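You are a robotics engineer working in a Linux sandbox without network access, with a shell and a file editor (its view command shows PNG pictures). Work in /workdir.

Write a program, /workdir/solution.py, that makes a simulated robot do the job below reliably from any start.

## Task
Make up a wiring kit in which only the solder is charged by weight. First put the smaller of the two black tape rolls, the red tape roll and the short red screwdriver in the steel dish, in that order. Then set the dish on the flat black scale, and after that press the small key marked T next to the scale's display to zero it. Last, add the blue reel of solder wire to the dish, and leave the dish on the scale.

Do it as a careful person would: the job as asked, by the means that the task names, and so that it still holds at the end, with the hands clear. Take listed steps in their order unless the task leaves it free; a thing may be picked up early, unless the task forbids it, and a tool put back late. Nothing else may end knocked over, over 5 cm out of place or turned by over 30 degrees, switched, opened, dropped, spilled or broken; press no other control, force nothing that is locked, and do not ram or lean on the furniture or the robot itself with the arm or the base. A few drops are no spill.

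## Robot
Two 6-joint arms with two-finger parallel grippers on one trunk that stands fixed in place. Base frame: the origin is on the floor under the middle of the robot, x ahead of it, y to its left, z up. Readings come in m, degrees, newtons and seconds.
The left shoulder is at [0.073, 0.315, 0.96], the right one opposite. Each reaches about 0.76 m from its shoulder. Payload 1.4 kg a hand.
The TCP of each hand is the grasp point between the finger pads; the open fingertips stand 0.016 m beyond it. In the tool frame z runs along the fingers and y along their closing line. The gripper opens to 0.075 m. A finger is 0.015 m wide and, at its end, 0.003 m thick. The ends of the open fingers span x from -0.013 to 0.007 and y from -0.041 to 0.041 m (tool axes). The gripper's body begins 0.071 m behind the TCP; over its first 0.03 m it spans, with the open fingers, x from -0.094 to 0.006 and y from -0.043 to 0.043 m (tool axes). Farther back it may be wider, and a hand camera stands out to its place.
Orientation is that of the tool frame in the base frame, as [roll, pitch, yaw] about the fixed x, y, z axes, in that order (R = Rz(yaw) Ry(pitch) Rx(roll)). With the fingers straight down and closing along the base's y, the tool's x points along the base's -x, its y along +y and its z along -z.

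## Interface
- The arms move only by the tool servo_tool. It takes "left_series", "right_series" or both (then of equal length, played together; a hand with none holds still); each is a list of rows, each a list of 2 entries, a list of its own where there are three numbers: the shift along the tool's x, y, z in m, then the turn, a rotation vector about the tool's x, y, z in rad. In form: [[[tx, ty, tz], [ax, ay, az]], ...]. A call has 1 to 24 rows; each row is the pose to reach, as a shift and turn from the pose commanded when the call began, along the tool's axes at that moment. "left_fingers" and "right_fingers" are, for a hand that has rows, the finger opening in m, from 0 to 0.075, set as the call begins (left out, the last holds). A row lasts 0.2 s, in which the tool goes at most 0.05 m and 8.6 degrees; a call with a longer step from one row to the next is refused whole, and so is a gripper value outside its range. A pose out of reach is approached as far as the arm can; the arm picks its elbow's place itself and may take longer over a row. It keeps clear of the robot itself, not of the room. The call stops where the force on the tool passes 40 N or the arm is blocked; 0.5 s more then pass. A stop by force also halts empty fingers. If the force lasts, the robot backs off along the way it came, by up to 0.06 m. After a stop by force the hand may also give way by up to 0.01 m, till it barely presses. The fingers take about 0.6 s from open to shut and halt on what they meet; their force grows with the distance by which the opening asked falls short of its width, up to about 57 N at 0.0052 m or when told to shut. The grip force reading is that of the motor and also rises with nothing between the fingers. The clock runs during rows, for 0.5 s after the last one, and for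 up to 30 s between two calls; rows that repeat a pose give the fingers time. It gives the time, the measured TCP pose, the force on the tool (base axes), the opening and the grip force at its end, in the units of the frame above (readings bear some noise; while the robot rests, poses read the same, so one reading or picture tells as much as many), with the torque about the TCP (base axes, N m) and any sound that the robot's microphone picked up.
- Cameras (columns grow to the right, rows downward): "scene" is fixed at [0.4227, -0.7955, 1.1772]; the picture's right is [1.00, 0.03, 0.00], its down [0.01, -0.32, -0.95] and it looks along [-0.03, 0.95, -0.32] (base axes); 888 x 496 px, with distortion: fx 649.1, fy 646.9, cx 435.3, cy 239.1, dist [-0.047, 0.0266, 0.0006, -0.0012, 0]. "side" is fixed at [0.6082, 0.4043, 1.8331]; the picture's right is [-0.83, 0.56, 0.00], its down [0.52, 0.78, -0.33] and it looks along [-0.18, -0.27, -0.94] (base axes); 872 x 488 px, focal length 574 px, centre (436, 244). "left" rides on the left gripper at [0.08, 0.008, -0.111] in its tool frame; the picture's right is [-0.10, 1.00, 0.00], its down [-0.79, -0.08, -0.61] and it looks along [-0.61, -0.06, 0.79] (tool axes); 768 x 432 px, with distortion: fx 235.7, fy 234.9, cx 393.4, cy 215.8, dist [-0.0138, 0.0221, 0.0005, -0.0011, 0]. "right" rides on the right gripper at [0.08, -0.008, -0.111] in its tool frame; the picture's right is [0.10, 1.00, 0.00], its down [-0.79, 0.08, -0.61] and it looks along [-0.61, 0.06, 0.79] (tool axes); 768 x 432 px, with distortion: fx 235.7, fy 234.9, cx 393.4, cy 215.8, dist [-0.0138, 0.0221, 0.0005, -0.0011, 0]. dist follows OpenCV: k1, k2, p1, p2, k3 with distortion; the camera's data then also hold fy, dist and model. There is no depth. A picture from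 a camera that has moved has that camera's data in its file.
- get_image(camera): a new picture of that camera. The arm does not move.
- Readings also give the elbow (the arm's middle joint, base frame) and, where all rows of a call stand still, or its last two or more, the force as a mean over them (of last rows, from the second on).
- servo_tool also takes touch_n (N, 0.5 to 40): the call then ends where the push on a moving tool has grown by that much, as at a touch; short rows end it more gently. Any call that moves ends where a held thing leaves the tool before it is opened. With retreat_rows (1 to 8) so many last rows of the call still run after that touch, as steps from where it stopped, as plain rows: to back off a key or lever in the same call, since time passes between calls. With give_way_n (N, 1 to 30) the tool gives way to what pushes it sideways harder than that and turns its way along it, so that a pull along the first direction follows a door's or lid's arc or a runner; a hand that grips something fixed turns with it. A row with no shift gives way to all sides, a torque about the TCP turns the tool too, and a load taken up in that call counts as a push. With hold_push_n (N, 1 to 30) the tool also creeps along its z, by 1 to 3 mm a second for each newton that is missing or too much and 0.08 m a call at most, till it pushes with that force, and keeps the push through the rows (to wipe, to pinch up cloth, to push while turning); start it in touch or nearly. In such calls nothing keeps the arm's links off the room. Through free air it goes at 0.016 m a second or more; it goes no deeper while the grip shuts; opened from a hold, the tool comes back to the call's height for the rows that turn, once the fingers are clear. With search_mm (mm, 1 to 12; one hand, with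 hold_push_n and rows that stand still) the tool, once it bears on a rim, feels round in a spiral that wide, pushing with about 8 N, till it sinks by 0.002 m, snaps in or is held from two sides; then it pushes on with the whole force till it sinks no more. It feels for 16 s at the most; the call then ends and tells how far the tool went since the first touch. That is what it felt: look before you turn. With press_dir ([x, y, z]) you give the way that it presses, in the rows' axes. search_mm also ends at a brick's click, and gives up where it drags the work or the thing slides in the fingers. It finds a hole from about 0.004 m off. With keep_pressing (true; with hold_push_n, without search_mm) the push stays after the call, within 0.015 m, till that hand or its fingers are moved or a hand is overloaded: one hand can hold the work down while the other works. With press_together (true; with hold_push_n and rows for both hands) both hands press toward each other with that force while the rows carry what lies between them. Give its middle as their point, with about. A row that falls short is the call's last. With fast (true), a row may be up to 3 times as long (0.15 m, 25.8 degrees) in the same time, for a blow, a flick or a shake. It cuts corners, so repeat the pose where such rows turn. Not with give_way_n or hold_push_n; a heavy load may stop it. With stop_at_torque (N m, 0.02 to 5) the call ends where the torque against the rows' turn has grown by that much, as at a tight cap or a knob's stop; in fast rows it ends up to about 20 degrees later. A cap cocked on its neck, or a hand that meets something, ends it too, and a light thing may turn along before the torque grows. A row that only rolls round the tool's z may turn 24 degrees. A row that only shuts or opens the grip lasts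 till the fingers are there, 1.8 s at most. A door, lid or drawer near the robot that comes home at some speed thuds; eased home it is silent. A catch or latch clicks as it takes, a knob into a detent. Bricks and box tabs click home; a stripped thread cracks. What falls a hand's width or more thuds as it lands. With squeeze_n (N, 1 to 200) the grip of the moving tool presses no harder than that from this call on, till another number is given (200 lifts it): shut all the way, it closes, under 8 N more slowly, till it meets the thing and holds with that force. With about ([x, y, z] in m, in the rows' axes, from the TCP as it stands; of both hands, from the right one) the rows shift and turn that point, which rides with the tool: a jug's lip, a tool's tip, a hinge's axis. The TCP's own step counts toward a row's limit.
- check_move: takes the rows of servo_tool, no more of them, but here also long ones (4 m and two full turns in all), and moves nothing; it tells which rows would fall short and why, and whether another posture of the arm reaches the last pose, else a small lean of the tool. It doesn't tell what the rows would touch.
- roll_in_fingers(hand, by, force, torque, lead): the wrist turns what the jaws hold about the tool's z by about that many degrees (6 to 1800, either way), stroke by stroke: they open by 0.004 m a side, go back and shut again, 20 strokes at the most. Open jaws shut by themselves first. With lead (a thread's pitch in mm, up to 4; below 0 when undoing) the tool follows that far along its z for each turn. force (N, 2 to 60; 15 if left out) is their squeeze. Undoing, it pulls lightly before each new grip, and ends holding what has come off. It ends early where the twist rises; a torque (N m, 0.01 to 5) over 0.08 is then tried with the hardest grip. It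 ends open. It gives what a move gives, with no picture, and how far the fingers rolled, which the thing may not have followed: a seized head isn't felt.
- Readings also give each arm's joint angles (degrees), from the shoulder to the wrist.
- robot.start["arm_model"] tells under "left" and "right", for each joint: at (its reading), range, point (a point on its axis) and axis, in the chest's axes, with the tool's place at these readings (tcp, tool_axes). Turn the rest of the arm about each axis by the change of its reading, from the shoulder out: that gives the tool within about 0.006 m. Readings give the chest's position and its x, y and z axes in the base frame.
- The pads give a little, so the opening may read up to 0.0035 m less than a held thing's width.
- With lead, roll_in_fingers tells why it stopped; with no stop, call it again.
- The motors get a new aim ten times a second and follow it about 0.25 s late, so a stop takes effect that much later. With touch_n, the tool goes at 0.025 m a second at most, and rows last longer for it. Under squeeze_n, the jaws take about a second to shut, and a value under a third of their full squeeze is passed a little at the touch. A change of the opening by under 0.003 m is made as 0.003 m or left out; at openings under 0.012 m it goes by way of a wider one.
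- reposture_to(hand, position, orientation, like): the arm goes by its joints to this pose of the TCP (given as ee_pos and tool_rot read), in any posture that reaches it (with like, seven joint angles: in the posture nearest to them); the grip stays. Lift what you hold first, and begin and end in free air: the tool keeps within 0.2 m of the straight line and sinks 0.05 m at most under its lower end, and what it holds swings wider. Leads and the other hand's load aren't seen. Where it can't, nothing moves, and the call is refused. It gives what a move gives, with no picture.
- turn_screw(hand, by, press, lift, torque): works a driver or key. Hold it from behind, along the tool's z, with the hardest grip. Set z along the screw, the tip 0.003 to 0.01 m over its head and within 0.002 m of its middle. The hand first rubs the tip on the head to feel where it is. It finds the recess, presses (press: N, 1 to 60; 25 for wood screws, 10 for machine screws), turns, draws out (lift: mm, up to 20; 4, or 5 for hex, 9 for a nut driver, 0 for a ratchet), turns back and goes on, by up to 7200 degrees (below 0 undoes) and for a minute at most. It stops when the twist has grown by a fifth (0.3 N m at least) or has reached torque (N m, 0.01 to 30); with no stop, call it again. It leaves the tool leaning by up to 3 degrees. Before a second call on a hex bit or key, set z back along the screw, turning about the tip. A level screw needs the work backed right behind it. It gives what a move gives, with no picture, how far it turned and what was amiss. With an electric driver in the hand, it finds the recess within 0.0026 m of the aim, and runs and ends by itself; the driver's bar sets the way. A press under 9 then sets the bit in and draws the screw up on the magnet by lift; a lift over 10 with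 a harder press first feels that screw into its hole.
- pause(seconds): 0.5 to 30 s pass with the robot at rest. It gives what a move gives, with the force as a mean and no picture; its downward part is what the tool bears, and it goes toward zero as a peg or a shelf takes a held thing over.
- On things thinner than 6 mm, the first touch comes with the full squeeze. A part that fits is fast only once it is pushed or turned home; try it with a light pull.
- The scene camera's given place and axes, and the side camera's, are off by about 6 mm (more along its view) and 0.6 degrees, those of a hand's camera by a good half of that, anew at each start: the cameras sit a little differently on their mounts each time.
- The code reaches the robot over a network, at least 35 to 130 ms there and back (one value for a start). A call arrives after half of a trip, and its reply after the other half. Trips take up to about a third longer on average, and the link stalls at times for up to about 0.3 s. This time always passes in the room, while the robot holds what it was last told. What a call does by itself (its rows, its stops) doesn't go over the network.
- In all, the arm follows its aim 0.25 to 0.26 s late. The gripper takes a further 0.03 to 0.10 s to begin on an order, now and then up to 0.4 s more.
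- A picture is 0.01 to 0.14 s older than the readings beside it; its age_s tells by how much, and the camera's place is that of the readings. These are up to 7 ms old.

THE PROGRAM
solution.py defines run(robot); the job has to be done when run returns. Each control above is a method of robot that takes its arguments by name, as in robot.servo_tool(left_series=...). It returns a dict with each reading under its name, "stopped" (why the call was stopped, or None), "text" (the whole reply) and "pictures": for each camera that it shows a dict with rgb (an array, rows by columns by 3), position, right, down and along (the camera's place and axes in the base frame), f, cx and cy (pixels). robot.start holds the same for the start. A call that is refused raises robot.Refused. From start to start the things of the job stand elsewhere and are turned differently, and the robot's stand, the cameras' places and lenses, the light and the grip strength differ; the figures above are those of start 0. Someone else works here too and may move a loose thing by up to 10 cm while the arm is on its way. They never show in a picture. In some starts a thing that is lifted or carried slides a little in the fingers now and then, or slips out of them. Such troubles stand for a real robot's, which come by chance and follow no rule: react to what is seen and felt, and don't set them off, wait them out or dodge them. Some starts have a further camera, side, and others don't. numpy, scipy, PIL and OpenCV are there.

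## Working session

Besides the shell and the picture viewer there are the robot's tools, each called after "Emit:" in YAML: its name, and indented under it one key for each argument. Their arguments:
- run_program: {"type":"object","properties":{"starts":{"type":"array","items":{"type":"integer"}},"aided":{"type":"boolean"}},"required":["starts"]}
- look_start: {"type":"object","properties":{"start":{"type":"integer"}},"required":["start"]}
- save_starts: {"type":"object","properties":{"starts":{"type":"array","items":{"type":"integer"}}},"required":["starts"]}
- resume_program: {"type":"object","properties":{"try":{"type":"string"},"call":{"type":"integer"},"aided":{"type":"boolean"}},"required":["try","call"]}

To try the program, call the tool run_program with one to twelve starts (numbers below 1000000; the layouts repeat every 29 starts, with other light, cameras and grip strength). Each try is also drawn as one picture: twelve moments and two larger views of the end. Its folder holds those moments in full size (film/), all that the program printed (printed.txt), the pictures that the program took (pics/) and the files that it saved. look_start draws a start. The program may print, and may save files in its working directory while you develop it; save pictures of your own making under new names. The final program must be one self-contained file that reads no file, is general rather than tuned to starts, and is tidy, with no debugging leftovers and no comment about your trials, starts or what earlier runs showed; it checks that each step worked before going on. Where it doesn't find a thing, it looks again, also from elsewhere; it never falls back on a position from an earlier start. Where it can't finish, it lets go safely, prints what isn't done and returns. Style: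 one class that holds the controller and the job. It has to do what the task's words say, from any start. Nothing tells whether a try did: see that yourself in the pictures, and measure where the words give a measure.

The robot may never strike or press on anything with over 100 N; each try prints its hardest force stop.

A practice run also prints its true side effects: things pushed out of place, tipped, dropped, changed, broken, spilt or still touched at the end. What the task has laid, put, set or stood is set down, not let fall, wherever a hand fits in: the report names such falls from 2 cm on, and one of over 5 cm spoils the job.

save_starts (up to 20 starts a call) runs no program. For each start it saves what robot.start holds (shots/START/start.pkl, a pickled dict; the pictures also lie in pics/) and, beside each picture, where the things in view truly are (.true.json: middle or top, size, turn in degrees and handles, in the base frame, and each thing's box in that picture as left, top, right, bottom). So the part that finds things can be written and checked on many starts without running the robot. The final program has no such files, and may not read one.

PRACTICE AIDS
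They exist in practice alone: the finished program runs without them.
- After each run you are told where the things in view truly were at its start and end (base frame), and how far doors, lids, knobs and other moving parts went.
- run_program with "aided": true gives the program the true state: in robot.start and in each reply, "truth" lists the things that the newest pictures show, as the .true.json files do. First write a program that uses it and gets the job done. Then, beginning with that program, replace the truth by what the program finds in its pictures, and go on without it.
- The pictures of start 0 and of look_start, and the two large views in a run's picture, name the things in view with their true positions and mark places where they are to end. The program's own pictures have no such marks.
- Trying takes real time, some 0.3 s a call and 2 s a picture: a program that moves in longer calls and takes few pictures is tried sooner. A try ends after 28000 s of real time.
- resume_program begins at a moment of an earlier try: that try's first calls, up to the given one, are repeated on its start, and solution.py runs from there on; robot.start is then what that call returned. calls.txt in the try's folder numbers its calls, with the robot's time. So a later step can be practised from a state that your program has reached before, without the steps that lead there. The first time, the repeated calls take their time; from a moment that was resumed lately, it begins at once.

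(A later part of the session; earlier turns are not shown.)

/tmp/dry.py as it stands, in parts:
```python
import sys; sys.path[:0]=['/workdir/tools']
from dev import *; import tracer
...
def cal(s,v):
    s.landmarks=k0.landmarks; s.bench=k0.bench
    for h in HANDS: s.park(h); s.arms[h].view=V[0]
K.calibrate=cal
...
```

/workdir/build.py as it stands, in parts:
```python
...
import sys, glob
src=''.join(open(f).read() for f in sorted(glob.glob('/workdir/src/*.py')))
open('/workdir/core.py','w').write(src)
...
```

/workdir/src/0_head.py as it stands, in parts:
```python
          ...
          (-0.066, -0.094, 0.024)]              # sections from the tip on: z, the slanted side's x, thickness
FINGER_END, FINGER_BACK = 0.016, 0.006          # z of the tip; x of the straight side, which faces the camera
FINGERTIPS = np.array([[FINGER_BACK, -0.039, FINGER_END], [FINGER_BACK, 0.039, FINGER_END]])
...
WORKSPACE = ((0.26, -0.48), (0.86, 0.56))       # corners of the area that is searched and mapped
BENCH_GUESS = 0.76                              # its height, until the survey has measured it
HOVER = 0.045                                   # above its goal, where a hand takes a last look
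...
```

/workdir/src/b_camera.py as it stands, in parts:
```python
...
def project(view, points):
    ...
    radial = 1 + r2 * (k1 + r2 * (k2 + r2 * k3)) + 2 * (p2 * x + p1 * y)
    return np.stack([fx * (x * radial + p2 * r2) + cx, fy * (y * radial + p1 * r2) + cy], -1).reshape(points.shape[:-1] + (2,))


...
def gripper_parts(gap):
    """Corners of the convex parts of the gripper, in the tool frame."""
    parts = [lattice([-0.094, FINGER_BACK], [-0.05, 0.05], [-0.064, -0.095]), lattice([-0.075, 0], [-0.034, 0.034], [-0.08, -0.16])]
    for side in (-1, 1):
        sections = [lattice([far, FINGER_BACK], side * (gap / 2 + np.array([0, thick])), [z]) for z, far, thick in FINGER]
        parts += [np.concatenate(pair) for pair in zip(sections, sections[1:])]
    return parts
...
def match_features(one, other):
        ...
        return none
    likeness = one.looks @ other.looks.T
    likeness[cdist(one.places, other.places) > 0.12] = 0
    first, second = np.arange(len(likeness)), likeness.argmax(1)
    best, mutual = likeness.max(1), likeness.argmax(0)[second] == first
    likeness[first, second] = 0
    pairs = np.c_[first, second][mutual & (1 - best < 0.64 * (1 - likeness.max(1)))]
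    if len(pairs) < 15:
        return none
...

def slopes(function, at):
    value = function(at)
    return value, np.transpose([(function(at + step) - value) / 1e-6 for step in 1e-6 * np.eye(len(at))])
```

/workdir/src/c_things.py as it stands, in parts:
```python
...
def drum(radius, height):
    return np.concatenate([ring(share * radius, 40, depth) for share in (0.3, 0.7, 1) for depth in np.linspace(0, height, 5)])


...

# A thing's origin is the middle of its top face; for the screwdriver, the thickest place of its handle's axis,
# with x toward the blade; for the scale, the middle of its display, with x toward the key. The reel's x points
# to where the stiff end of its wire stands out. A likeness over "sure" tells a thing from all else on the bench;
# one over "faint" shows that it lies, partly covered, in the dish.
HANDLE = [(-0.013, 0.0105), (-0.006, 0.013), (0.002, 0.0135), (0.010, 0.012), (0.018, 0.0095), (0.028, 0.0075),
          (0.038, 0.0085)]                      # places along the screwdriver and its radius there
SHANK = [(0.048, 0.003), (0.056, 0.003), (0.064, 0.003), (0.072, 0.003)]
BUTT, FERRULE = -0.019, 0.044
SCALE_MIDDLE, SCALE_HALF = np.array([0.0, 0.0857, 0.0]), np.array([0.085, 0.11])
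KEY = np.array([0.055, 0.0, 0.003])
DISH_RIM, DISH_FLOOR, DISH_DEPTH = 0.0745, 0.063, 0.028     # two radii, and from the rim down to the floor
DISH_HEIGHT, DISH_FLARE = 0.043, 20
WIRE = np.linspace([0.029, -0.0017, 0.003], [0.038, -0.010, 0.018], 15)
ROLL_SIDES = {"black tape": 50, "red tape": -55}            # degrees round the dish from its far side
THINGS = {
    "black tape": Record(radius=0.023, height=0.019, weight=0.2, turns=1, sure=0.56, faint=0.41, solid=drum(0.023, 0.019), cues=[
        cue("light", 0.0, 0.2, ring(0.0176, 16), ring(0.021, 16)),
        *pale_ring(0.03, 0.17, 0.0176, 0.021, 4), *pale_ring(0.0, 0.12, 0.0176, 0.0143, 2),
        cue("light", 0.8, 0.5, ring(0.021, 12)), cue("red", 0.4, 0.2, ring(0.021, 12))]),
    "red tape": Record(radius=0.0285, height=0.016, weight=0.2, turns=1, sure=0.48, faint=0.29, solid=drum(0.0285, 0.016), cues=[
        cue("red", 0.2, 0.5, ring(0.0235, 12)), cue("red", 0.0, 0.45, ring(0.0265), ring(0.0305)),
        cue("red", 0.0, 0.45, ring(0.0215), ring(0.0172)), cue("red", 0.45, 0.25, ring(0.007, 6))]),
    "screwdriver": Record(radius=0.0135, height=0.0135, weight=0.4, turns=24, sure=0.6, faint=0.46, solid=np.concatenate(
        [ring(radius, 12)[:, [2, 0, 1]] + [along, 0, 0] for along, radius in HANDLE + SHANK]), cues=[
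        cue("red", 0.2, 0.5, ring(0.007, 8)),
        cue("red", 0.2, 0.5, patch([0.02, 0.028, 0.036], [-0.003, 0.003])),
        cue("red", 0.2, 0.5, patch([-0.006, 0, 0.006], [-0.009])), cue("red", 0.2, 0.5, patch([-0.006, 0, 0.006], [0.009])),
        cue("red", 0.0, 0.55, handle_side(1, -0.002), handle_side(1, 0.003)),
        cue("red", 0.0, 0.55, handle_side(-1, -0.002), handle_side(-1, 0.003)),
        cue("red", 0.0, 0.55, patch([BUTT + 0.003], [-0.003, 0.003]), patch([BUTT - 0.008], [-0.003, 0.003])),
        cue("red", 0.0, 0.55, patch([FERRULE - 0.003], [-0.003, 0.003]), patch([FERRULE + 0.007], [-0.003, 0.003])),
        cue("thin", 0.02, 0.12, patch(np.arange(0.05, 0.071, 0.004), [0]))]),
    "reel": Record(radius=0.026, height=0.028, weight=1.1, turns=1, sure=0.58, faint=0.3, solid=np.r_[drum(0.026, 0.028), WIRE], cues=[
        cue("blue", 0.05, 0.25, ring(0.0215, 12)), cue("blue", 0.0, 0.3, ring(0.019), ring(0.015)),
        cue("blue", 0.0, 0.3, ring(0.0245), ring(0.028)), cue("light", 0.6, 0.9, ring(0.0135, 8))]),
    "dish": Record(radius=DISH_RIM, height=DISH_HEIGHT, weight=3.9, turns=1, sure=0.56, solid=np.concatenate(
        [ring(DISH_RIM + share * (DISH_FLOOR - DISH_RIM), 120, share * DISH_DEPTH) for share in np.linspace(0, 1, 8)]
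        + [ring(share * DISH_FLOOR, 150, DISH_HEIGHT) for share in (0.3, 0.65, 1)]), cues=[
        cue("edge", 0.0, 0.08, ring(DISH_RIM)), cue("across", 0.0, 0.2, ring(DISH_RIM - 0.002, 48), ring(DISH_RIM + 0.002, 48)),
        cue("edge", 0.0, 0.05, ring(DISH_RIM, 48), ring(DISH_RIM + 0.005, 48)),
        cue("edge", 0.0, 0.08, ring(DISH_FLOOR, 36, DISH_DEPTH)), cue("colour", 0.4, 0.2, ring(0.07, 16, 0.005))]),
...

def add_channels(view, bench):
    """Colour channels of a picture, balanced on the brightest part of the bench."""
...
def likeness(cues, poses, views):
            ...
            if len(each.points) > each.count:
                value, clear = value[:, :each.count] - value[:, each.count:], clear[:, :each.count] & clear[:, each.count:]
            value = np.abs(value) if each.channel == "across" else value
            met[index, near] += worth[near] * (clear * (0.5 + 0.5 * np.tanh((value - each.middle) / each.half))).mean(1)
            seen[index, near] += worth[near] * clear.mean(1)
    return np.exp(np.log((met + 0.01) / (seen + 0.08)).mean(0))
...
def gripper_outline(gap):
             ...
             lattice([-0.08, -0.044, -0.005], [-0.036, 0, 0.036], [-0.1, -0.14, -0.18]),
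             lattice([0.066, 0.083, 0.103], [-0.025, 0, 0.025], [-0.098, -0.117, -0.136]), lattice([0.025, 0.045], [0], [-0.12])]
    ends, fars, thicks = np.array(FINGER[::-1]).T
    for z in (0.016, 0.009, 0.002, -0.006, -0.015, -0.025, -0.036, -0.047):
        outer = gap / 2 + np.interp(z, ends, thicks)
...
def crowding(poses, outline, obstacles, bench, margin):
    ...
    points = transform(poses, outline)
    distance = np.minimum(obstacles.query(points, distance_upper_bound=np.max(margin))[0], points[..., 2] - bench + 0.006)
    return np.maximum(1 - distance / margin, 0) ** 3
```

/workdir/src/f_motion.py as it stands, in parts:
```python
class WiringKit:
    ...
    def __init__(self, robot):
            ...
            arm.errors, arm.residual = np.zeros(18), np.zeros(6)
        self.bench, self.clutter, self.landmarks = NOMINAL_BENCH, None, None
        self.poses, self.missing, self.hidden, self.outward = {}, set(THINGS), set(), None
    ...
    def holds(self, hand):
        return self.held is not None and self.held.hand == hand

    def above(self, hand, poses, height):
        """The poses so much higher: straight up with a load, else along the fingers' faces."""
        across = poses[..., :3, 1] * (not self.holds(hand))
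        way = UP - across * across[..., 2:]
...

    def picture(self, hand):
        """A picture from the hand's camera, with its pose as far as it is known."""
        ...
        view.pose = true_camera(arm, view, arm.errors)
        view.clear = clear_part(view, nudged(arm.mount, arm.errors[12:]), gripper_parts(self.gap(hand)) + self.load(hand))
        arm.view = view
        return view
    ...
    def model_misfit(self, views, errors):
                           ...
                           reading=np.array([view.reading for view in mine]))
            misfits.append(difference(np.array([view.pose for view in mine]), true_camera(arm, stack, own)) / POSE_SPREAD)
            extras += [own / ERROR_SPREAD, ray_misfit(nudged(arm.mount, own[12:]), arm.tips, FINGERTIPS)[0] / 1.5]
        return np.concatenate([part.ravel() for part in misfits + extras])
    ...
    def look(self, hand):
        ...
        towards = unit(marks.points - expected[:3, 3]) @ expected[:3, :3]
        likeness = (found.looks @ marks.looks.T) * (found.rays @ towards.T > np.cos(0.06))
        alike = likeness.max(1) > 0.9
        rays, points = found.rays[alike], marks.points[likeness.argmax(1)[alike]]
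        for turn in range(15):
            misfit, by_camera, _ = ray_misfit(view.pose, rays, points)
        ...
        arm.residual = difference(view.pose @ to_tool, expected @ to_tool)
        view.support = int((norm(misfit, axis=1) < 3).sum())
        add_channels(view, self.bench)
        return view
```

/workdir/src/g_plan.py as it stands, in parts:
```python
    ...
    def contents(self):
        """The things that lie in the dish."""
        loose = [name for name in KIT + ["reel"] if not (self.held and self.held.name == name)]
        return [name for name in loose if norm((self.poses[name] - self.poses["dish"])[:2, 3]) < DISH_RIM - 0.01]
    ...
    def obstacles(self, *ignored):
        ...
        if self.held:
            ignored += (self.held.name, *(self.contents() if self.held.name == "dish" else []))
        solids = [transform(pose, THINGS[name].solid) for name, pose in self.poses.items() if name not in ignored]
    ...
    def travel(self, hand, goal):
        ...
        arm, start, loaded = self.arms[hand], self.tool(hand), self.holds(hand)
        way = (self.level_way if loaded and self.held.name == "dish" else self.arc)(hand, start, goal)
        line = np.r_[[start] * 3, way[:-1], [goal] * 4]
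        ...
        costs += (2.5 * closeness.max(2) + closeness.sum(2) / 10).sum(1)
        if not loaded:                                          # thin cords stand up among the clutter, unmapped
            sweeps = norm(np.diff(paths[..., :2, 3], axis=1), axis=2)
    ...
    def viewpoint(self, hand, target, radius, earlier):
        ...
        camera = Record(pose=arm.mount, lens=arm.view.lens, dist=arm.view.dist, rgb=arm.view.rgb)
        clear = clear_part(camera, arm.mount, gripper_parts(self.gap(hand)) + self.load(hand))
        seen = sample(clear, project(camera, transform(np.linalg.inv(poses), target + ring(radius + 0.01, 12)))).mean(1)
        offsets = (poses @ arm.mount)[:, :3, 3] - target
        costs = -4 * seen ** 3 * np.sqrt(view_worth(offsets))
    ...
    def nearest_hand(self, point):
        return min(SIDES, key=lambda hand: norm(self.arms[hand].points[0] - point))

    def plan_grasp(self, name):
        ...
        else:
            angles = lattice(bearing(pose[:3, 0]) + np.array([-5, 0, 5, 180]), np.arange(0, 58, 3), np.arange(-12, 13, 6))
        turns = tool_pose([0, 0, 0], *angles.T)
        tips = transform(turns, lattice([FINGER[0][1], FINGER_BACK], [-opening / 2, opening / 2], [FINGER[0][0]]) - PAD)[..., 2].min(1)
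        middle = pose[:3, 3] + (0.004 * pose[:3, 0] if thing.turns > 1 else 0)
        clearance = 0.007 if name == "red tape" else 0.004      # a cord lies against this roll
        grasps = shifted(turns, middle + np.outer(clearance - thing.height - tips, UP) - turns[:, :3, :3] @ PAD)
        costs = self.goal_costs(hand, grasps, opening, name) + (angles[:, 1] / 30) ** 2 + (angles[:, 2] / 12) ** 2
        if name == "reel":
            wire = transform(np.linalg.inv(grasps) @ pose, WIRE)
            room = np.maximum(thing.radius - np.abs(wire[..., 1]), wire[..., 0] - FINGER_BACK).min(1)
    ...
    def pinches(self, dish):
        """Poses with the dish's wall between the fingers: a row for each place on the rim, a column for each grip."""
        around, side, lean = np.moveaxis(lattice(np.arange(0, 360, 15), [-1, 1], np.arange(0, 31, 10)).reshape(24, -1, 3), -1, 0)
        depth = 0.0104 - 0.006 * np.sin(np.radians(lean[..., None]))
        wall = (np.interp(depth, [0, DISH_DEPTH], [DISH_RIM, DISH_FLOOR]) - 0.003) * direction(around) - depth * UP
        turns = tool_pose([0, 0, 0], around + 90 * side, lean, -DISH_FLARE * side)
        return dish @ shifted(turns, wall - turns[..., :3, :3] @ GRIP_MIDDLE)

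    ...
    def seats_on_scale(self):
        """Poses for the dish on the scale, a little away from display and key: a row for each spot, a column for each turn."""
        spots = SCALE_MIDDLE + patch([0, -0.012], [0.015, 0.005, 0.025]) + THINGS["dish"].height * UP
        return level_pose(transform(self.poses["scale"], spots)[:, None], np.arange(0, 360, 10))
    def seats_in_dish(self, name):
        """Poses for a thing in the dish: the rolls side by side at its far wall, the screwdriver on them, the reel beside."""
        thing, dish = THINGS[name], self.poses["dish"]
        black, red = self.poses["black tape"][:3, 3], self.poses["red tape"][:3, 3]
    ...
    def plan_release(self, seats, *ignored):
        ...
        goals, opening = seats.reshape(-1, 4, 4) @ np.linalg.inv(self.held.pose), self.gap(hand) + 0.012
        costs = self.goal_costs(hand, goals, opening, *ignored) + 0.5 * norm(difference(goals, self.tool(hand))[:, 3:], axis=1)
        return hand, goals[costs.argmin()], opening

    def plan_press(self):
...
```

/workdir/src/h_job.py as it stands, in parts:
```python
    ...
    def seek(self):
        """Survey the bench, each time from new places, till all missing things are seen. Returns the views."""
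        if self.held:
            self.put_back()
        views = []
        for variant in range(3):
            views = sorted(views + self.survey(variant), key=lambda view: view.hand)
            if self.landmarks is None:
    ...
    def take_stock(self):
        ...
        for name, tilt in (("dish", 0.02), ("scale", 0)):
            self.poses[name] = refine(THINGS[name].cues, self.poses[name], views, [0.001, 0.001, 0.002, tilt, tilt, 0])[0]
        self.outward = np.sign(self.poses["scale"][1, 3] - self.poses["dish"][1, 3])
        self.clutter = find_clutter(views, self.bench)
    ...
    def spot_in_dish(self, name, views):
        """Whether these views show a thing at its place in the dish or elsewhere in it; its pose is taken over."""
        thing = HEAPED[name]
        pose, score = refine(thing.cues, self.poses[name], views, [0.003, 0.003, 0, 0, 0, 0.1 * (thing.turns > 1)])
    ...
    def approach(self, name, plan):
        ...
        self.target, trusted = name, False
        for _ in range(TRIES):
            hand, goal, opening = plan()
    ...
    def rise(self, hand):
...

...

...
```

```bash
cd /workdir; cat > /tmp/tidy.py <<'EOF'
import sys,re; sys.path.insert(0,'/workdir/tools')
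from ed import *
S='/workdir/src/'
for f in ('f_motion.py','g_plan.py','h_job.py'):
    s=open(S+f).read()
    s=s.replace('in SIDES','in HANDS').replace('min(SIDES','min(HANDS').replace('NOMINAL_BENCH','BENCH_GUESS').replace('range(TRIES)','range(APPROACHES)').replace('GRIP_MIDDLE','PINCH').replace('FINGER[0][0]','FINGER_END')
    open(S+f,'w').write(s)

sub(S+'b_camera.py',
('''    return np.stack([fx * (x * radial + p2 * r2) + cx, fy * (y * radial + p1 * r2) + cy], -1).reshape(points.shape[:-1] + (2,))
''','''    pixels = np.stack([fx * (x * radial + p2 * r2) + cx, fy * (y * radial + p1 * r2) + cy], -1)
    return pixels.reshape(points.shape[:-1] + (2,))
'''),
('''[-0.064, -0.095]), lattice([-0.075, 0], [-0.034, 0.034], [-0.08, -0.16])]''','''[-0.064, -0.095]),
             lattice([-0.075, 0], [-0.034, 0.034], [-0.08, -0.16])]'''),
('''        sections = [lattice([far, FINGER_BACK], side * (gap / 2 + np.array([0, thick])), [z]) for z, far, thick in FINGER]
''','''        sections = [lattice([far, FINGER_BACK], [side * gap / 2, side * (gap / 2 + thick)], [z])
                    for z, far, thick in FINGER]
'''),
('''    likeness = one.looks @ other.looks.T
    likeness[cdist(one.places, other.places) > 0.12] = 0
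    first, second = np.arange(len(likeness)), likeness.argmax(1)
    best, mutual = likeness.max(1), likeness.argmax(0)[second] == first
    likeness[first, second] = 0
    pairs = np.c_[first, second][mutual & (1 - best < 0.64 * (1 - likeness.max(1)))]
''','''    similarity = one.looks @ other.looks.T
    similarity[cdist(one.places, other.places) > 0.12] = 0
    first, second = np.arange(len(similarity)), similarity.argmax(1)
    best, mutual = similarity.max(1), similarity.argmax(0)[second] == first
    similarity[first, second] = 0
    pairs = np.c_[first, second][mutual & (1 - best < 0.64 * (1 - similarity.max(1)))]
'''),
('''def slopes(function, at):
''','''def slopes(function, at):
    """A function's value and its Jacobian."""
'''))

P=S+'c_things.py'
sub(P,
('''    return np.concatenate([ring(share * radius, 40, depth) for share in (0.3, 0.7, 1) for depth in np.linspace(0, height, 5)])
''','''    depths = np.linspace(0, height, 5)
    return np.concatenate([ring(share * radius, 40, depth) for share in (0.3, 0.7, 1) for depth in depths])
'''),
('''                value, clear = value[:, :each.count] - value[:, each.count:], clear[:, :each.count] & clear[:, each.count:]
''','''                value = value[:, :each.count] - value[:, each.count:]
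                clear = clear[:, :each.count] & clear[:, each.count:]
'''),
('''            met[index, near] += worth[near] * (clear * (0.5 + 0.5 * np.tanh((value - each.middle) / each.half))).mean(1)
''','''            evidence = 0.5 + 0.5 * np.tanh((value - each.middle) / each.half)
            met[index, near] += worth[near] * (clear * evidence).mean(1)
'''),
('''[-0.098, -0.117, -0.136]), lattice([0.025, 0.045], [0], [-0.12])]''','''[-0.098, -0.117, -0.136]),
             lattice([0.025, 0.045], [0], [-0.12])]'''),
('''    for z in (0.016, 0.009,''','''    for z in (FINGER_END, 0.009,'''),
('''    distance = np.minimum(obstacles.query(points, distance_upper_bound=np.max(margin))[0], points[..., 2] - bench + 0.006)
    return np.maximum(1 - distance / margin, 0) ** 3
''','''    distance = obstacles.query(points, distance_upper_bound=np.max(margin))[0]
    distance = np.minimum(distance, points[..., 2] - bench + 0.006)
    return np.maximum(1 - distance / margin, 0) ** 3
'''))
between(P,"# A thing's origin is","def add_channels",'''# A thing's origin is the middle of its top face; for the screwdriver, the thickest place of its handle's axis,
# with x toward the blade; for the scale, the middle of its display, with x toward the key. The reel's x points
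# to where the stiff end of its wire stands out.
HANDLE = [(-0.013, 0.0105), (-0.006, 0.013), (0.002, 0.0135), (0.010, 0.012), (0.018, 0.0095), (0.028, 0.0075),
          (0.038, 0.0085)]                      # places along the screwdriver and its radius there
SHANK = [(0.048, 0.003), (0.056, 0.003), (0.064, 0.003), (0.072, 0.003)]
BUTT, FERRULE = -0.019, 0.044                   # the two ends of the handle
SCALE_MIDDLE, SCALE_HALF = np.array([0.0, 0.0857, 0.0]), np.array([0.085, 0.11])
KEY = np.array([0.055, 0.0, 0.003])
DISH_RIM, DISH_FLOOR, DISH_DEPTH = 0.0745, 0.063, 0.028     # two radii, and from the rim down to the floor
DISH_HEIGHT, DISH_FLARE = 0.043, 20
WIRE = np.linspace([0.029, -0.0017, 0.003], [0.038, -0.010, 0.018], 15)
ROLL_SIDES = {"black tape": 50, "red tape": -55}            # degrees round the dish from its far side
KIT = ["black tape", "red tape", "screwdriver"]

# weight: in newtons. spare: the fingertips' room over the bench in a grasp. turns: headings tried in a search.
# A likeness over "sure" tells a thing from all else on the bench; one over "faint" shows that it lies, partly
# covered, in the dish.
THINGS = {
    "black tape": Record(
        radius=0.023, height=0.019, weight=0.2, spare=0.004, turns=1, sure=0.56, faint=0.41,
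        solid=drum(0.023, 0.019),
        cues=[cue("light", 0.0, 0.2, ring(0.0176, 16), ring(0.021, 16)),
              *pale_ring(0.03, 0.17, 0.0176, 0.021, 4), *pale_ring(0.0, 0.12, 0.0176, 0.0143, 2),
              cue("light", 0.8, 0.5, ring(0.021, 12)), cue("red", 0.4, 0.2, ring(0.021, 12))]),
    "red tape": Record(
        radius=0.0285, height=0.016, weight=0.2, spare=0.007, turns=1, sure=0.48, faint=0.29,
        solid=drum(0.0285, 0.016),
        cues=[cue("red", 0.2, 0.5, ring(0.0235, 12)), cue("red", 0.0, 0.45, ring(0.0265), ring(0.0305)),
              cue("red", 0.0, 0.45, ring(0.0215), ring(0.0172)), cue("red", 0.45, 0.25, ring(0.007, 6))]),
    "screwdriver": Record(
        radius=0.0135, height=0.0135, weight=0.4, spare=0.004, turns=24, sure=0.6, faint=0.46,
        solid=np.concatenate([ring(radius, 12)[:, [2, 0, 1]] + [along, 0, 0] for along, radius in HANDLE + SHANK]),
        cues=[cue("red", 0.2, 0.5, ring(0.007, 8)),
              cue("red", 0.2, 0.5, patch([0.02, 0.028, 0.036], [-0.003, 0.003])),
              *[cue("red", 0.2, 0.5, patch([-0.006, 0, 0.006], [side * 0.009])) for side in (-1, 1)],
              *[cue("red", 0.0, 0.55, handle_side(side, -0.002), handle_side(side, 0.003)) for side in (-1, 1)],
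              *[cue("red", 0.0, 0.55, patch([inside], [-0.003, 0.003]), patch([outside], [-0.003, 0.003]))
                for inside, outside in ((BUTT + 0.003, BUTT - 0.008), (FERRULE - 0.003, FERRULE + 0.007))],
              cue("thin", 0.02, 0.12, patch(np.arange(0.05, 0.071, 0.004), [0]))]),
    "reel": Record(
        radius=0.026, height=0.028, weight=1.1, spare=0.004, turns=1, sure=0.58, faint=0.3,
        solid=np.r_[drum(0.026, 0.028), WIRE],
        cues=[cue("blue", 0.05, 0.25, ring(0.0215, 12)), cue("blue", 0.0, 0.3, ring(0.019), ring(0.015)),
              cue("blue", 0.0, 0.3, ring(0.0245), ring(0.028)), cue("light", 0.6, 0.9, ring(0.0135, 8))]),
    "dish": Record(
        radius=DISH_RIM, height=DISH_HEIGHT, weight=3.9, turns=1, sure=0.56,
        solid=np.concatenate([*np.linspace(ring(DISH_RIM, 120), ring(DISH_FLOOR, 120, DISH_DEPTH), 8),
                              *[ring(share * DISH_FLOOR, 150, DISH_HEIGHT) for share in (0.3, 0.65, 1)]]),
        cues=[cue("edge", 0.0, 0.08, ring(DISH_RIM)),
              cue("across", 0.0, 0.2, ring(DISH_RIM - 0.002, 48), ring(DISH_RIM + 0.002, 48)),
              cue("edge", 0.0, 0.05, ring(DISH_RIM, 48), ring(DISH_RIM + 0.005, 48)),
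              cue("edge", 0.0, 0.08, ring(DISH_FLOOR, 36, DISH_DEPTH)),
              cue("colour", 0.4, 0.2, ring(0.07, 16, 0.005))]),
    "scale": Record(
        radius=0.06, height=0.018, turns=36, sure=0.56,
        solid=SCALE_MIDDLE + patch(*np.linspace(-SCALE_HALF, SCALE_HALF, 40).T),
        cues=[cue("green", 0.0, 0.04, patch([-0.008, 0.008], [-0.008, 0.008])),
              cue("light", 0.0, 0.5, box_edge(0.03, 0.012, 0.003, -0.0012), box_edge(0.03, 0.012, 0.003, 0.0012)),
              cue("light", 0.0, 0.3, box_edge(0.03, 0.012, 0.005, -0.003), box_edge(0.03, 0.012, 0.005, 0.006)),
              cue("light", 0.8, 0.5, patch([-0.06, -0.045, 0.04, 0.07], [0.02, 0.035])),
              cue("light", 0.0, 0.25, *[KEY + patch([-0.003, 0, 0.003], [y]) for y in (0.0035, 0.012)])]),
}
# In the dish the red roll's hole, which is its last cue, may be covered.
COVERED = {"red tape": Record(**vars(THINGS["red tape"]) | {"cues": THINGS["red tape"].cues[:-1]})}
SCALE_OUTLINE = [cue("light", 0.0, 0.25, SCALE_MIDDLE + box_edge(*SCALE_HALF, 0.02, 0.005),
                     SCALE_MIDDLE + box_edge(*SCALE_HALF, 0.02, -0.005))]


''')

P=S+'f_motion.py'
sub(P,
('''        return self.held is not None and self.held.hand == hand
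''','''        return self.held is not None and self.held.hand == hand

    def has(self, name):
        return self.held is not None and self.held.name == name
'''),
('''nudged(arm.mount, arm.errors[12:]), gripper_parts(self.gap(hand)) + self.load(hand))
''','''nudged(arm.mount, arm.errors[12:]), self.blinds(hand))
'''),
('''    def picture(self, hand):''','''    def blinds(self, hand):
        """The convex parts that hide some of a hand camera's picture."""
        return gripper_parts(self.gap(hand)) + self.load(hand)

    def picture(self, hand):'''),
('''            misfits.append(difference(np.array([view.pose for view in mine]), true_camera(arm, stack, own)) / POSE_SPREAD)
''','''            poses = np.array([view.pose for view in mine])
            misfits.append(difference(poses, true_camera(arm, stack, own)) / POSE_SPREAD)
'''),
('''        likeness = (found.looks @ marks.looks.T) * (found.rays @ towards.T > np.cos(0.06))
        alike = likeness.max(1) > 0.9
        rays, points = found.rays[alike], marks.points[likeness.argmax(1)[alike]]
''','''        similarity = (found.looks @ marks.looks.T) * (found.rays @ towards.T > np.cos(0.06))
        alike = similarity.max(1) > 0.9
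        rays, points = found.rays[alike], marks.points[similarity.argmax(1)[alike]]
'''),
('''        view.support = int((norm(misfit, axis=1) < 3).sum())
''',''))

P=S+'g_plan.py'
sub(P,
('''if not (self.held and self.held.name == name)]''','''if not self.has(name)]'''),
('''*(self.contents() if self.held.name == "dish" else []))''','''*(self.contents() if self.has("dish") else []))'''),
('''if loaded and self.held.name == "dish" else''','''if loaded and self.has("dish") else'''),
('''        if not loaded:                                          # thin cords stand up among the clutter, unmapped''','''        if not loaded:                                          # cords and wires are too thin to show in the map'''),
('''arm.mount, gripper_parts(self.gap(hand)) + self.load(hand))
        seen = sample(clear, project(camera, transform(np.linalg.inv(poses), target + ring(radius + 0.01, 12)))).mean(1)
''','''arm.mount, self.blinds(hand))
        round_target = transform(np.linalg.inv(poses), target + ring(radius + 0.01, 12))
        seen = sample(clear, project(camera, round_target)).mean(1)
'''),
('''            angles = lattice(bearing(pose[:3, 0]) + np.array([-5, 0, 5, 180]), np.arange(0, 58, 3), np.arange(-12, 13, 6))
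''','''            headings = bearing(pose[:3, 0]) + np.array([-5, 0, 5, 180])
            angles = lattice(headings, np.arange(0, 58, 3), np.arange(-12, 13, 6))
'''),
('''        tips = transform(turns, lattice([FINGER[0][1], FINGER_BACK], [-opening / 2, opening / 2], [FINGER_END]) - PAD)[..., 2].min(1)
''','''        corners = lattice([FINGER[0][1], FINGER_BACK], [-opening / 2, opening / 2], [FINGER_END])
        lowest = transform(turns, corners - PAD)[..., 2].min(1)
'''),
('''        clearance = 0.007 if name == "red tape" else 0.004      # a cord lies against this roll
        grasps = shifted(turns, middle + np.outer(clearance - thing.height - tips, UP) - turns[:, :3, :3] @ PAD)
''','''        grasps = shifted(turns, middle + np.outer(thing.spare - thing.height - lowest, UP) - turns[:, :3, :3] @ PAD)
'''),
('''        if name == "reel":
            wire''','''        if name == "reel":                                      # its wire must not come between pad and reel
            wire'''),
('''        around, side, lean = np.moveaxis(lattice(np.arange(0, 360, 15), [-1, 1], np.arange(0, 31, 10)).reshape(24, -1, 3), -1, 0)
''','''        grips = lattice(np.arange(0, 360, 15), [-1, 1], np.arange(0, 31, 10)).reshape(24, -1, 3)
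        around, side, lean = np.moveaxis(grips, -1, 0)
'''),
('''        """Poses for the dish on the scale, a little away from display and key: a row for each spot, a column for each turn."""
''','''        """Poses for the dish on the scale, clear of display and key: a row for each spot, a column for each turn."""
'''),
('''        """Poses for a thing in the dish: the rolls side by side at its far wall, the screwdriver on them, the reel beside."""
''','''        """Poses for a thing in the dish: the rolls at its far wall, the screwdriver on them, the reel beside."""
'''),
('''        costs = self.goal_costs(hand, goals, opening, *ignored) + 0.5 * norm(difference(goals, self.tool(hand))[:, 3:], axis=1)
''','''        costs = self.goal_costs(hand, goals, opening, *ignored)
        costs += 0.5 * norm(difference(goals, self.tool(hand))[:, 3:], axis=1)
'''))

P=S+'h_job.py'
sub(P,
('''            self.poses[name] = refine(THINGS[name].cues, self.poses[name], views, [0.001, 0.001, 0.002, tilt, tilt, 0])[0]
''','''            reach = [0.001, 0.001, 0.002, tilt, tilt, 0]
            self.poses[name] = refine(THINGS[name].cues, self.poses[name], views, reach)[0]
'''),
('HEAPED[name]','COVERED.get(name, THINGS[name])'),
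('''0.07 if self.holds(hand) and self.held.name == "dish" else 0.04''','''0.07 if self.has("dish") else 0.04'''),
('''        if self.held:
            if self.held.name == name:
                return
            self.put_back()
        hand, goal, opening = self.approach(name, plan)''','''        if self.has(name):
            return
        if self.held:
            self.put_back()
        hand, goal, opening = self.approach(name, plan)'''),
('max(width - 0.008, 0.0015)','max(width - 0.008, EMPTY)'),
('self.gap(self.held.hand) < 0.0015','self.gap(self.held.hand) < EMPTY'),
('self.gap(hand) < 0.0015','self.gap(hand) < EMPTY'),
('self.gap(hand) > 0.0015','self.gap(hand) > EMPTY'),
('''elif self.held.troubled and self.held.name != "dish":''','''elif self.held.troubled and not self.has("dish"):'''),
('''        if name in self.missing or self.held and self.held.name == name:''','''        if name in self.missing or self.has(name):'''),
('''        hand, name = self.active, self.target
''','''        hand, name = self.active, self.target
        if self.clutter is None:
            return
'''),
('''        inside = [] if self.clutter is None else self.contents()
        steps = {"find the " + ", ".join(sorted(self.missing)): self.seek} if self.missing else {}
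''','''        mapped = self.clutter is not None
        inside = self.contents() if mapped else []
        steps = {} if mapped else {"survey the bench": self.take_stock}
        if self.missing:
            steps["find the " + ", ".join(sorted(self.missing))] = self.seek
'''),
('''        if self.clutter is None or not self.dish_on_scale():''','''        if not mapped or not self.dish_on_scale():'''),
('''(RuntimeError, LookupError, self.robot.Refused)''','''(RuntimeError, LookupError, ValueError, cv2.error, self.robot.Refused)'''),
('''        if self.attempt(self.take_stock):
            while self.undone() and self.mishaps < MISHAPS:
                if not self.attempt(next(iter(self.undone().values()))):
                    self.attempt(self.recover)
            if self.held:
                self.attempt(self.put_back)
            for hand in HANDS:
                self.attempt(partial(self.park, hand))
''','''        """Do the first step that is still to do, over and over; then leave the hands empty and clear."""
        while self.undone() and self.mishaps < MISHAPS:
            if not self.attempt(next(iter(self.undone().values()))):
                self.attempt(self.recover)
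        if self.held:
            self.attempt(self.put_back)
        for hand in HANDS:
            self.attempt(partial(self.park, hand))
'''))
EOF
cp -r src /tmp/src_pre_tidy && python3 /tmp/tidy.py && python3 build.py - && awk 'length>120{print FILENAME": "FNR": "length}' src/*.py; grep -n "SIDES\b" src/*.py | grep -v ROLL_; cp tools/dry.py /tmp/dry.py && time bash tools/dry.sh 022_start86
```

```text
5s plan_grasp black tape -> left (.479,.300,.799 h30 lean8 tilt-0) .066  q3=82
5s plan_release <(36, 4, 4)> -> left (.396,.314,.797 h-10 lean8 tilt-0) .051  q3=108 q3=105 q3=106
7s plan_grasp red tape -> left (.489,.288,.786 h50 lean0 tilt-0) .075  q3=71
7s plan_release <(36, 4, 4)> -> left (.359,.350,.800 h100 lean0 tilt0) .062  q3=119 q3=117 q3=105
8s plan_grasp screwdriver -> left (.639,.293,.786 h3 lean27 tilt5) .047  q3=43
9s plan_release <(6, 4, 4)> -> left (.354,.360,.818 h-41 lean27 tilt5) .032  q3=123 q3=129 q3=106
10s plan_pinch -> left (.296,.317,.793 h89 lean32 tilt17) .030  q3=157
11s plan_release <(6, 36, 4, 4)> scale -> left (.346,-.155,.813 h40 lean30 tilt17) .014  q3=61 q3=53 q3=68
12s plan_press -> right (.473,-.121,.799 h45 lean0 tilt-0) 0  q3=52 q3=82 q3=92 q3=84
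15s plan_grasp reel -> right (.353,-.005,.783 h-60 lean8 tilt-0) .072  q3=89
15s plan_release <(36, 4, 4)> -> right (.354,-.211,.816 h5 lean8 tilt-0) .057  q3=114 q3=92 q3=84
17s PRINT The wiring kit is made up.
real	0m18.439s
user	0m19.943s
sys	0m0.637s
```

```bash
cd /workdir; cat /tmp/src_bak8/*.py > /tmp/old_core.py; python3 - <<'EOF'
import sys; sys.path[:0]=['/tmp','/workdir']
import old_core as o, core as n, numpy as np
for k in o.THINGS:
    a,b=o.THINGS[k],n.THINGS[k]
    print(k,np.abs(a.solid-b.solid).max(),len(a.cues),len(b.cues),sorted((c.channel,c.middle,round(float(np.abs(c.points).sum()),6),round(float(c.points.sum()),6)) for c in a.cues)==sorted((c.channel,c.middle,round(float(np.abs(c.points).sum()),6),round(float(c.points.sum()),6)) for c in b.cues),[ (x,getattr(a,x)) for x in vars(a) if x not in('solid','cues') and getattr(a,x)!=getattr(b,x)])
for x in dir(o):
    if x.isupper() and hasattr(n,x) and x not in('THINGS','SCALE_OUTLINE'):
        if repr(getattr(o,x))!=repr(getattr(n,x)): print('diff',x)
print([x for x in dir(o) if not hasattr(n,x)])
EOF
python3 build.py; rm -rf /tmp/src_bak9; cp -r src /tmp/src_bak9; tail -5 solution.py; wc solution.py
```

```text
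black tape 0.0 9 9 True []
red tape 0.0 4 4 True []
screwdriver 0.0 9 9 True []
reel 0.0 4 4 True []
dish 1.3877787807814457e-17 5 5 True []
scale 0.0 5 5 True []
['GRIP_MIDDLE', 'HEAPED', 'NOMINAL_BENCH', 'SIDES', 'TRIES']
        print("Not done: " + "; ".join(self.undone()) if self.undone() else "The wiring kit is made up.")


def run(robot):
    WiringKit(robot).work()
 1312  8422 72231 solution.py
```

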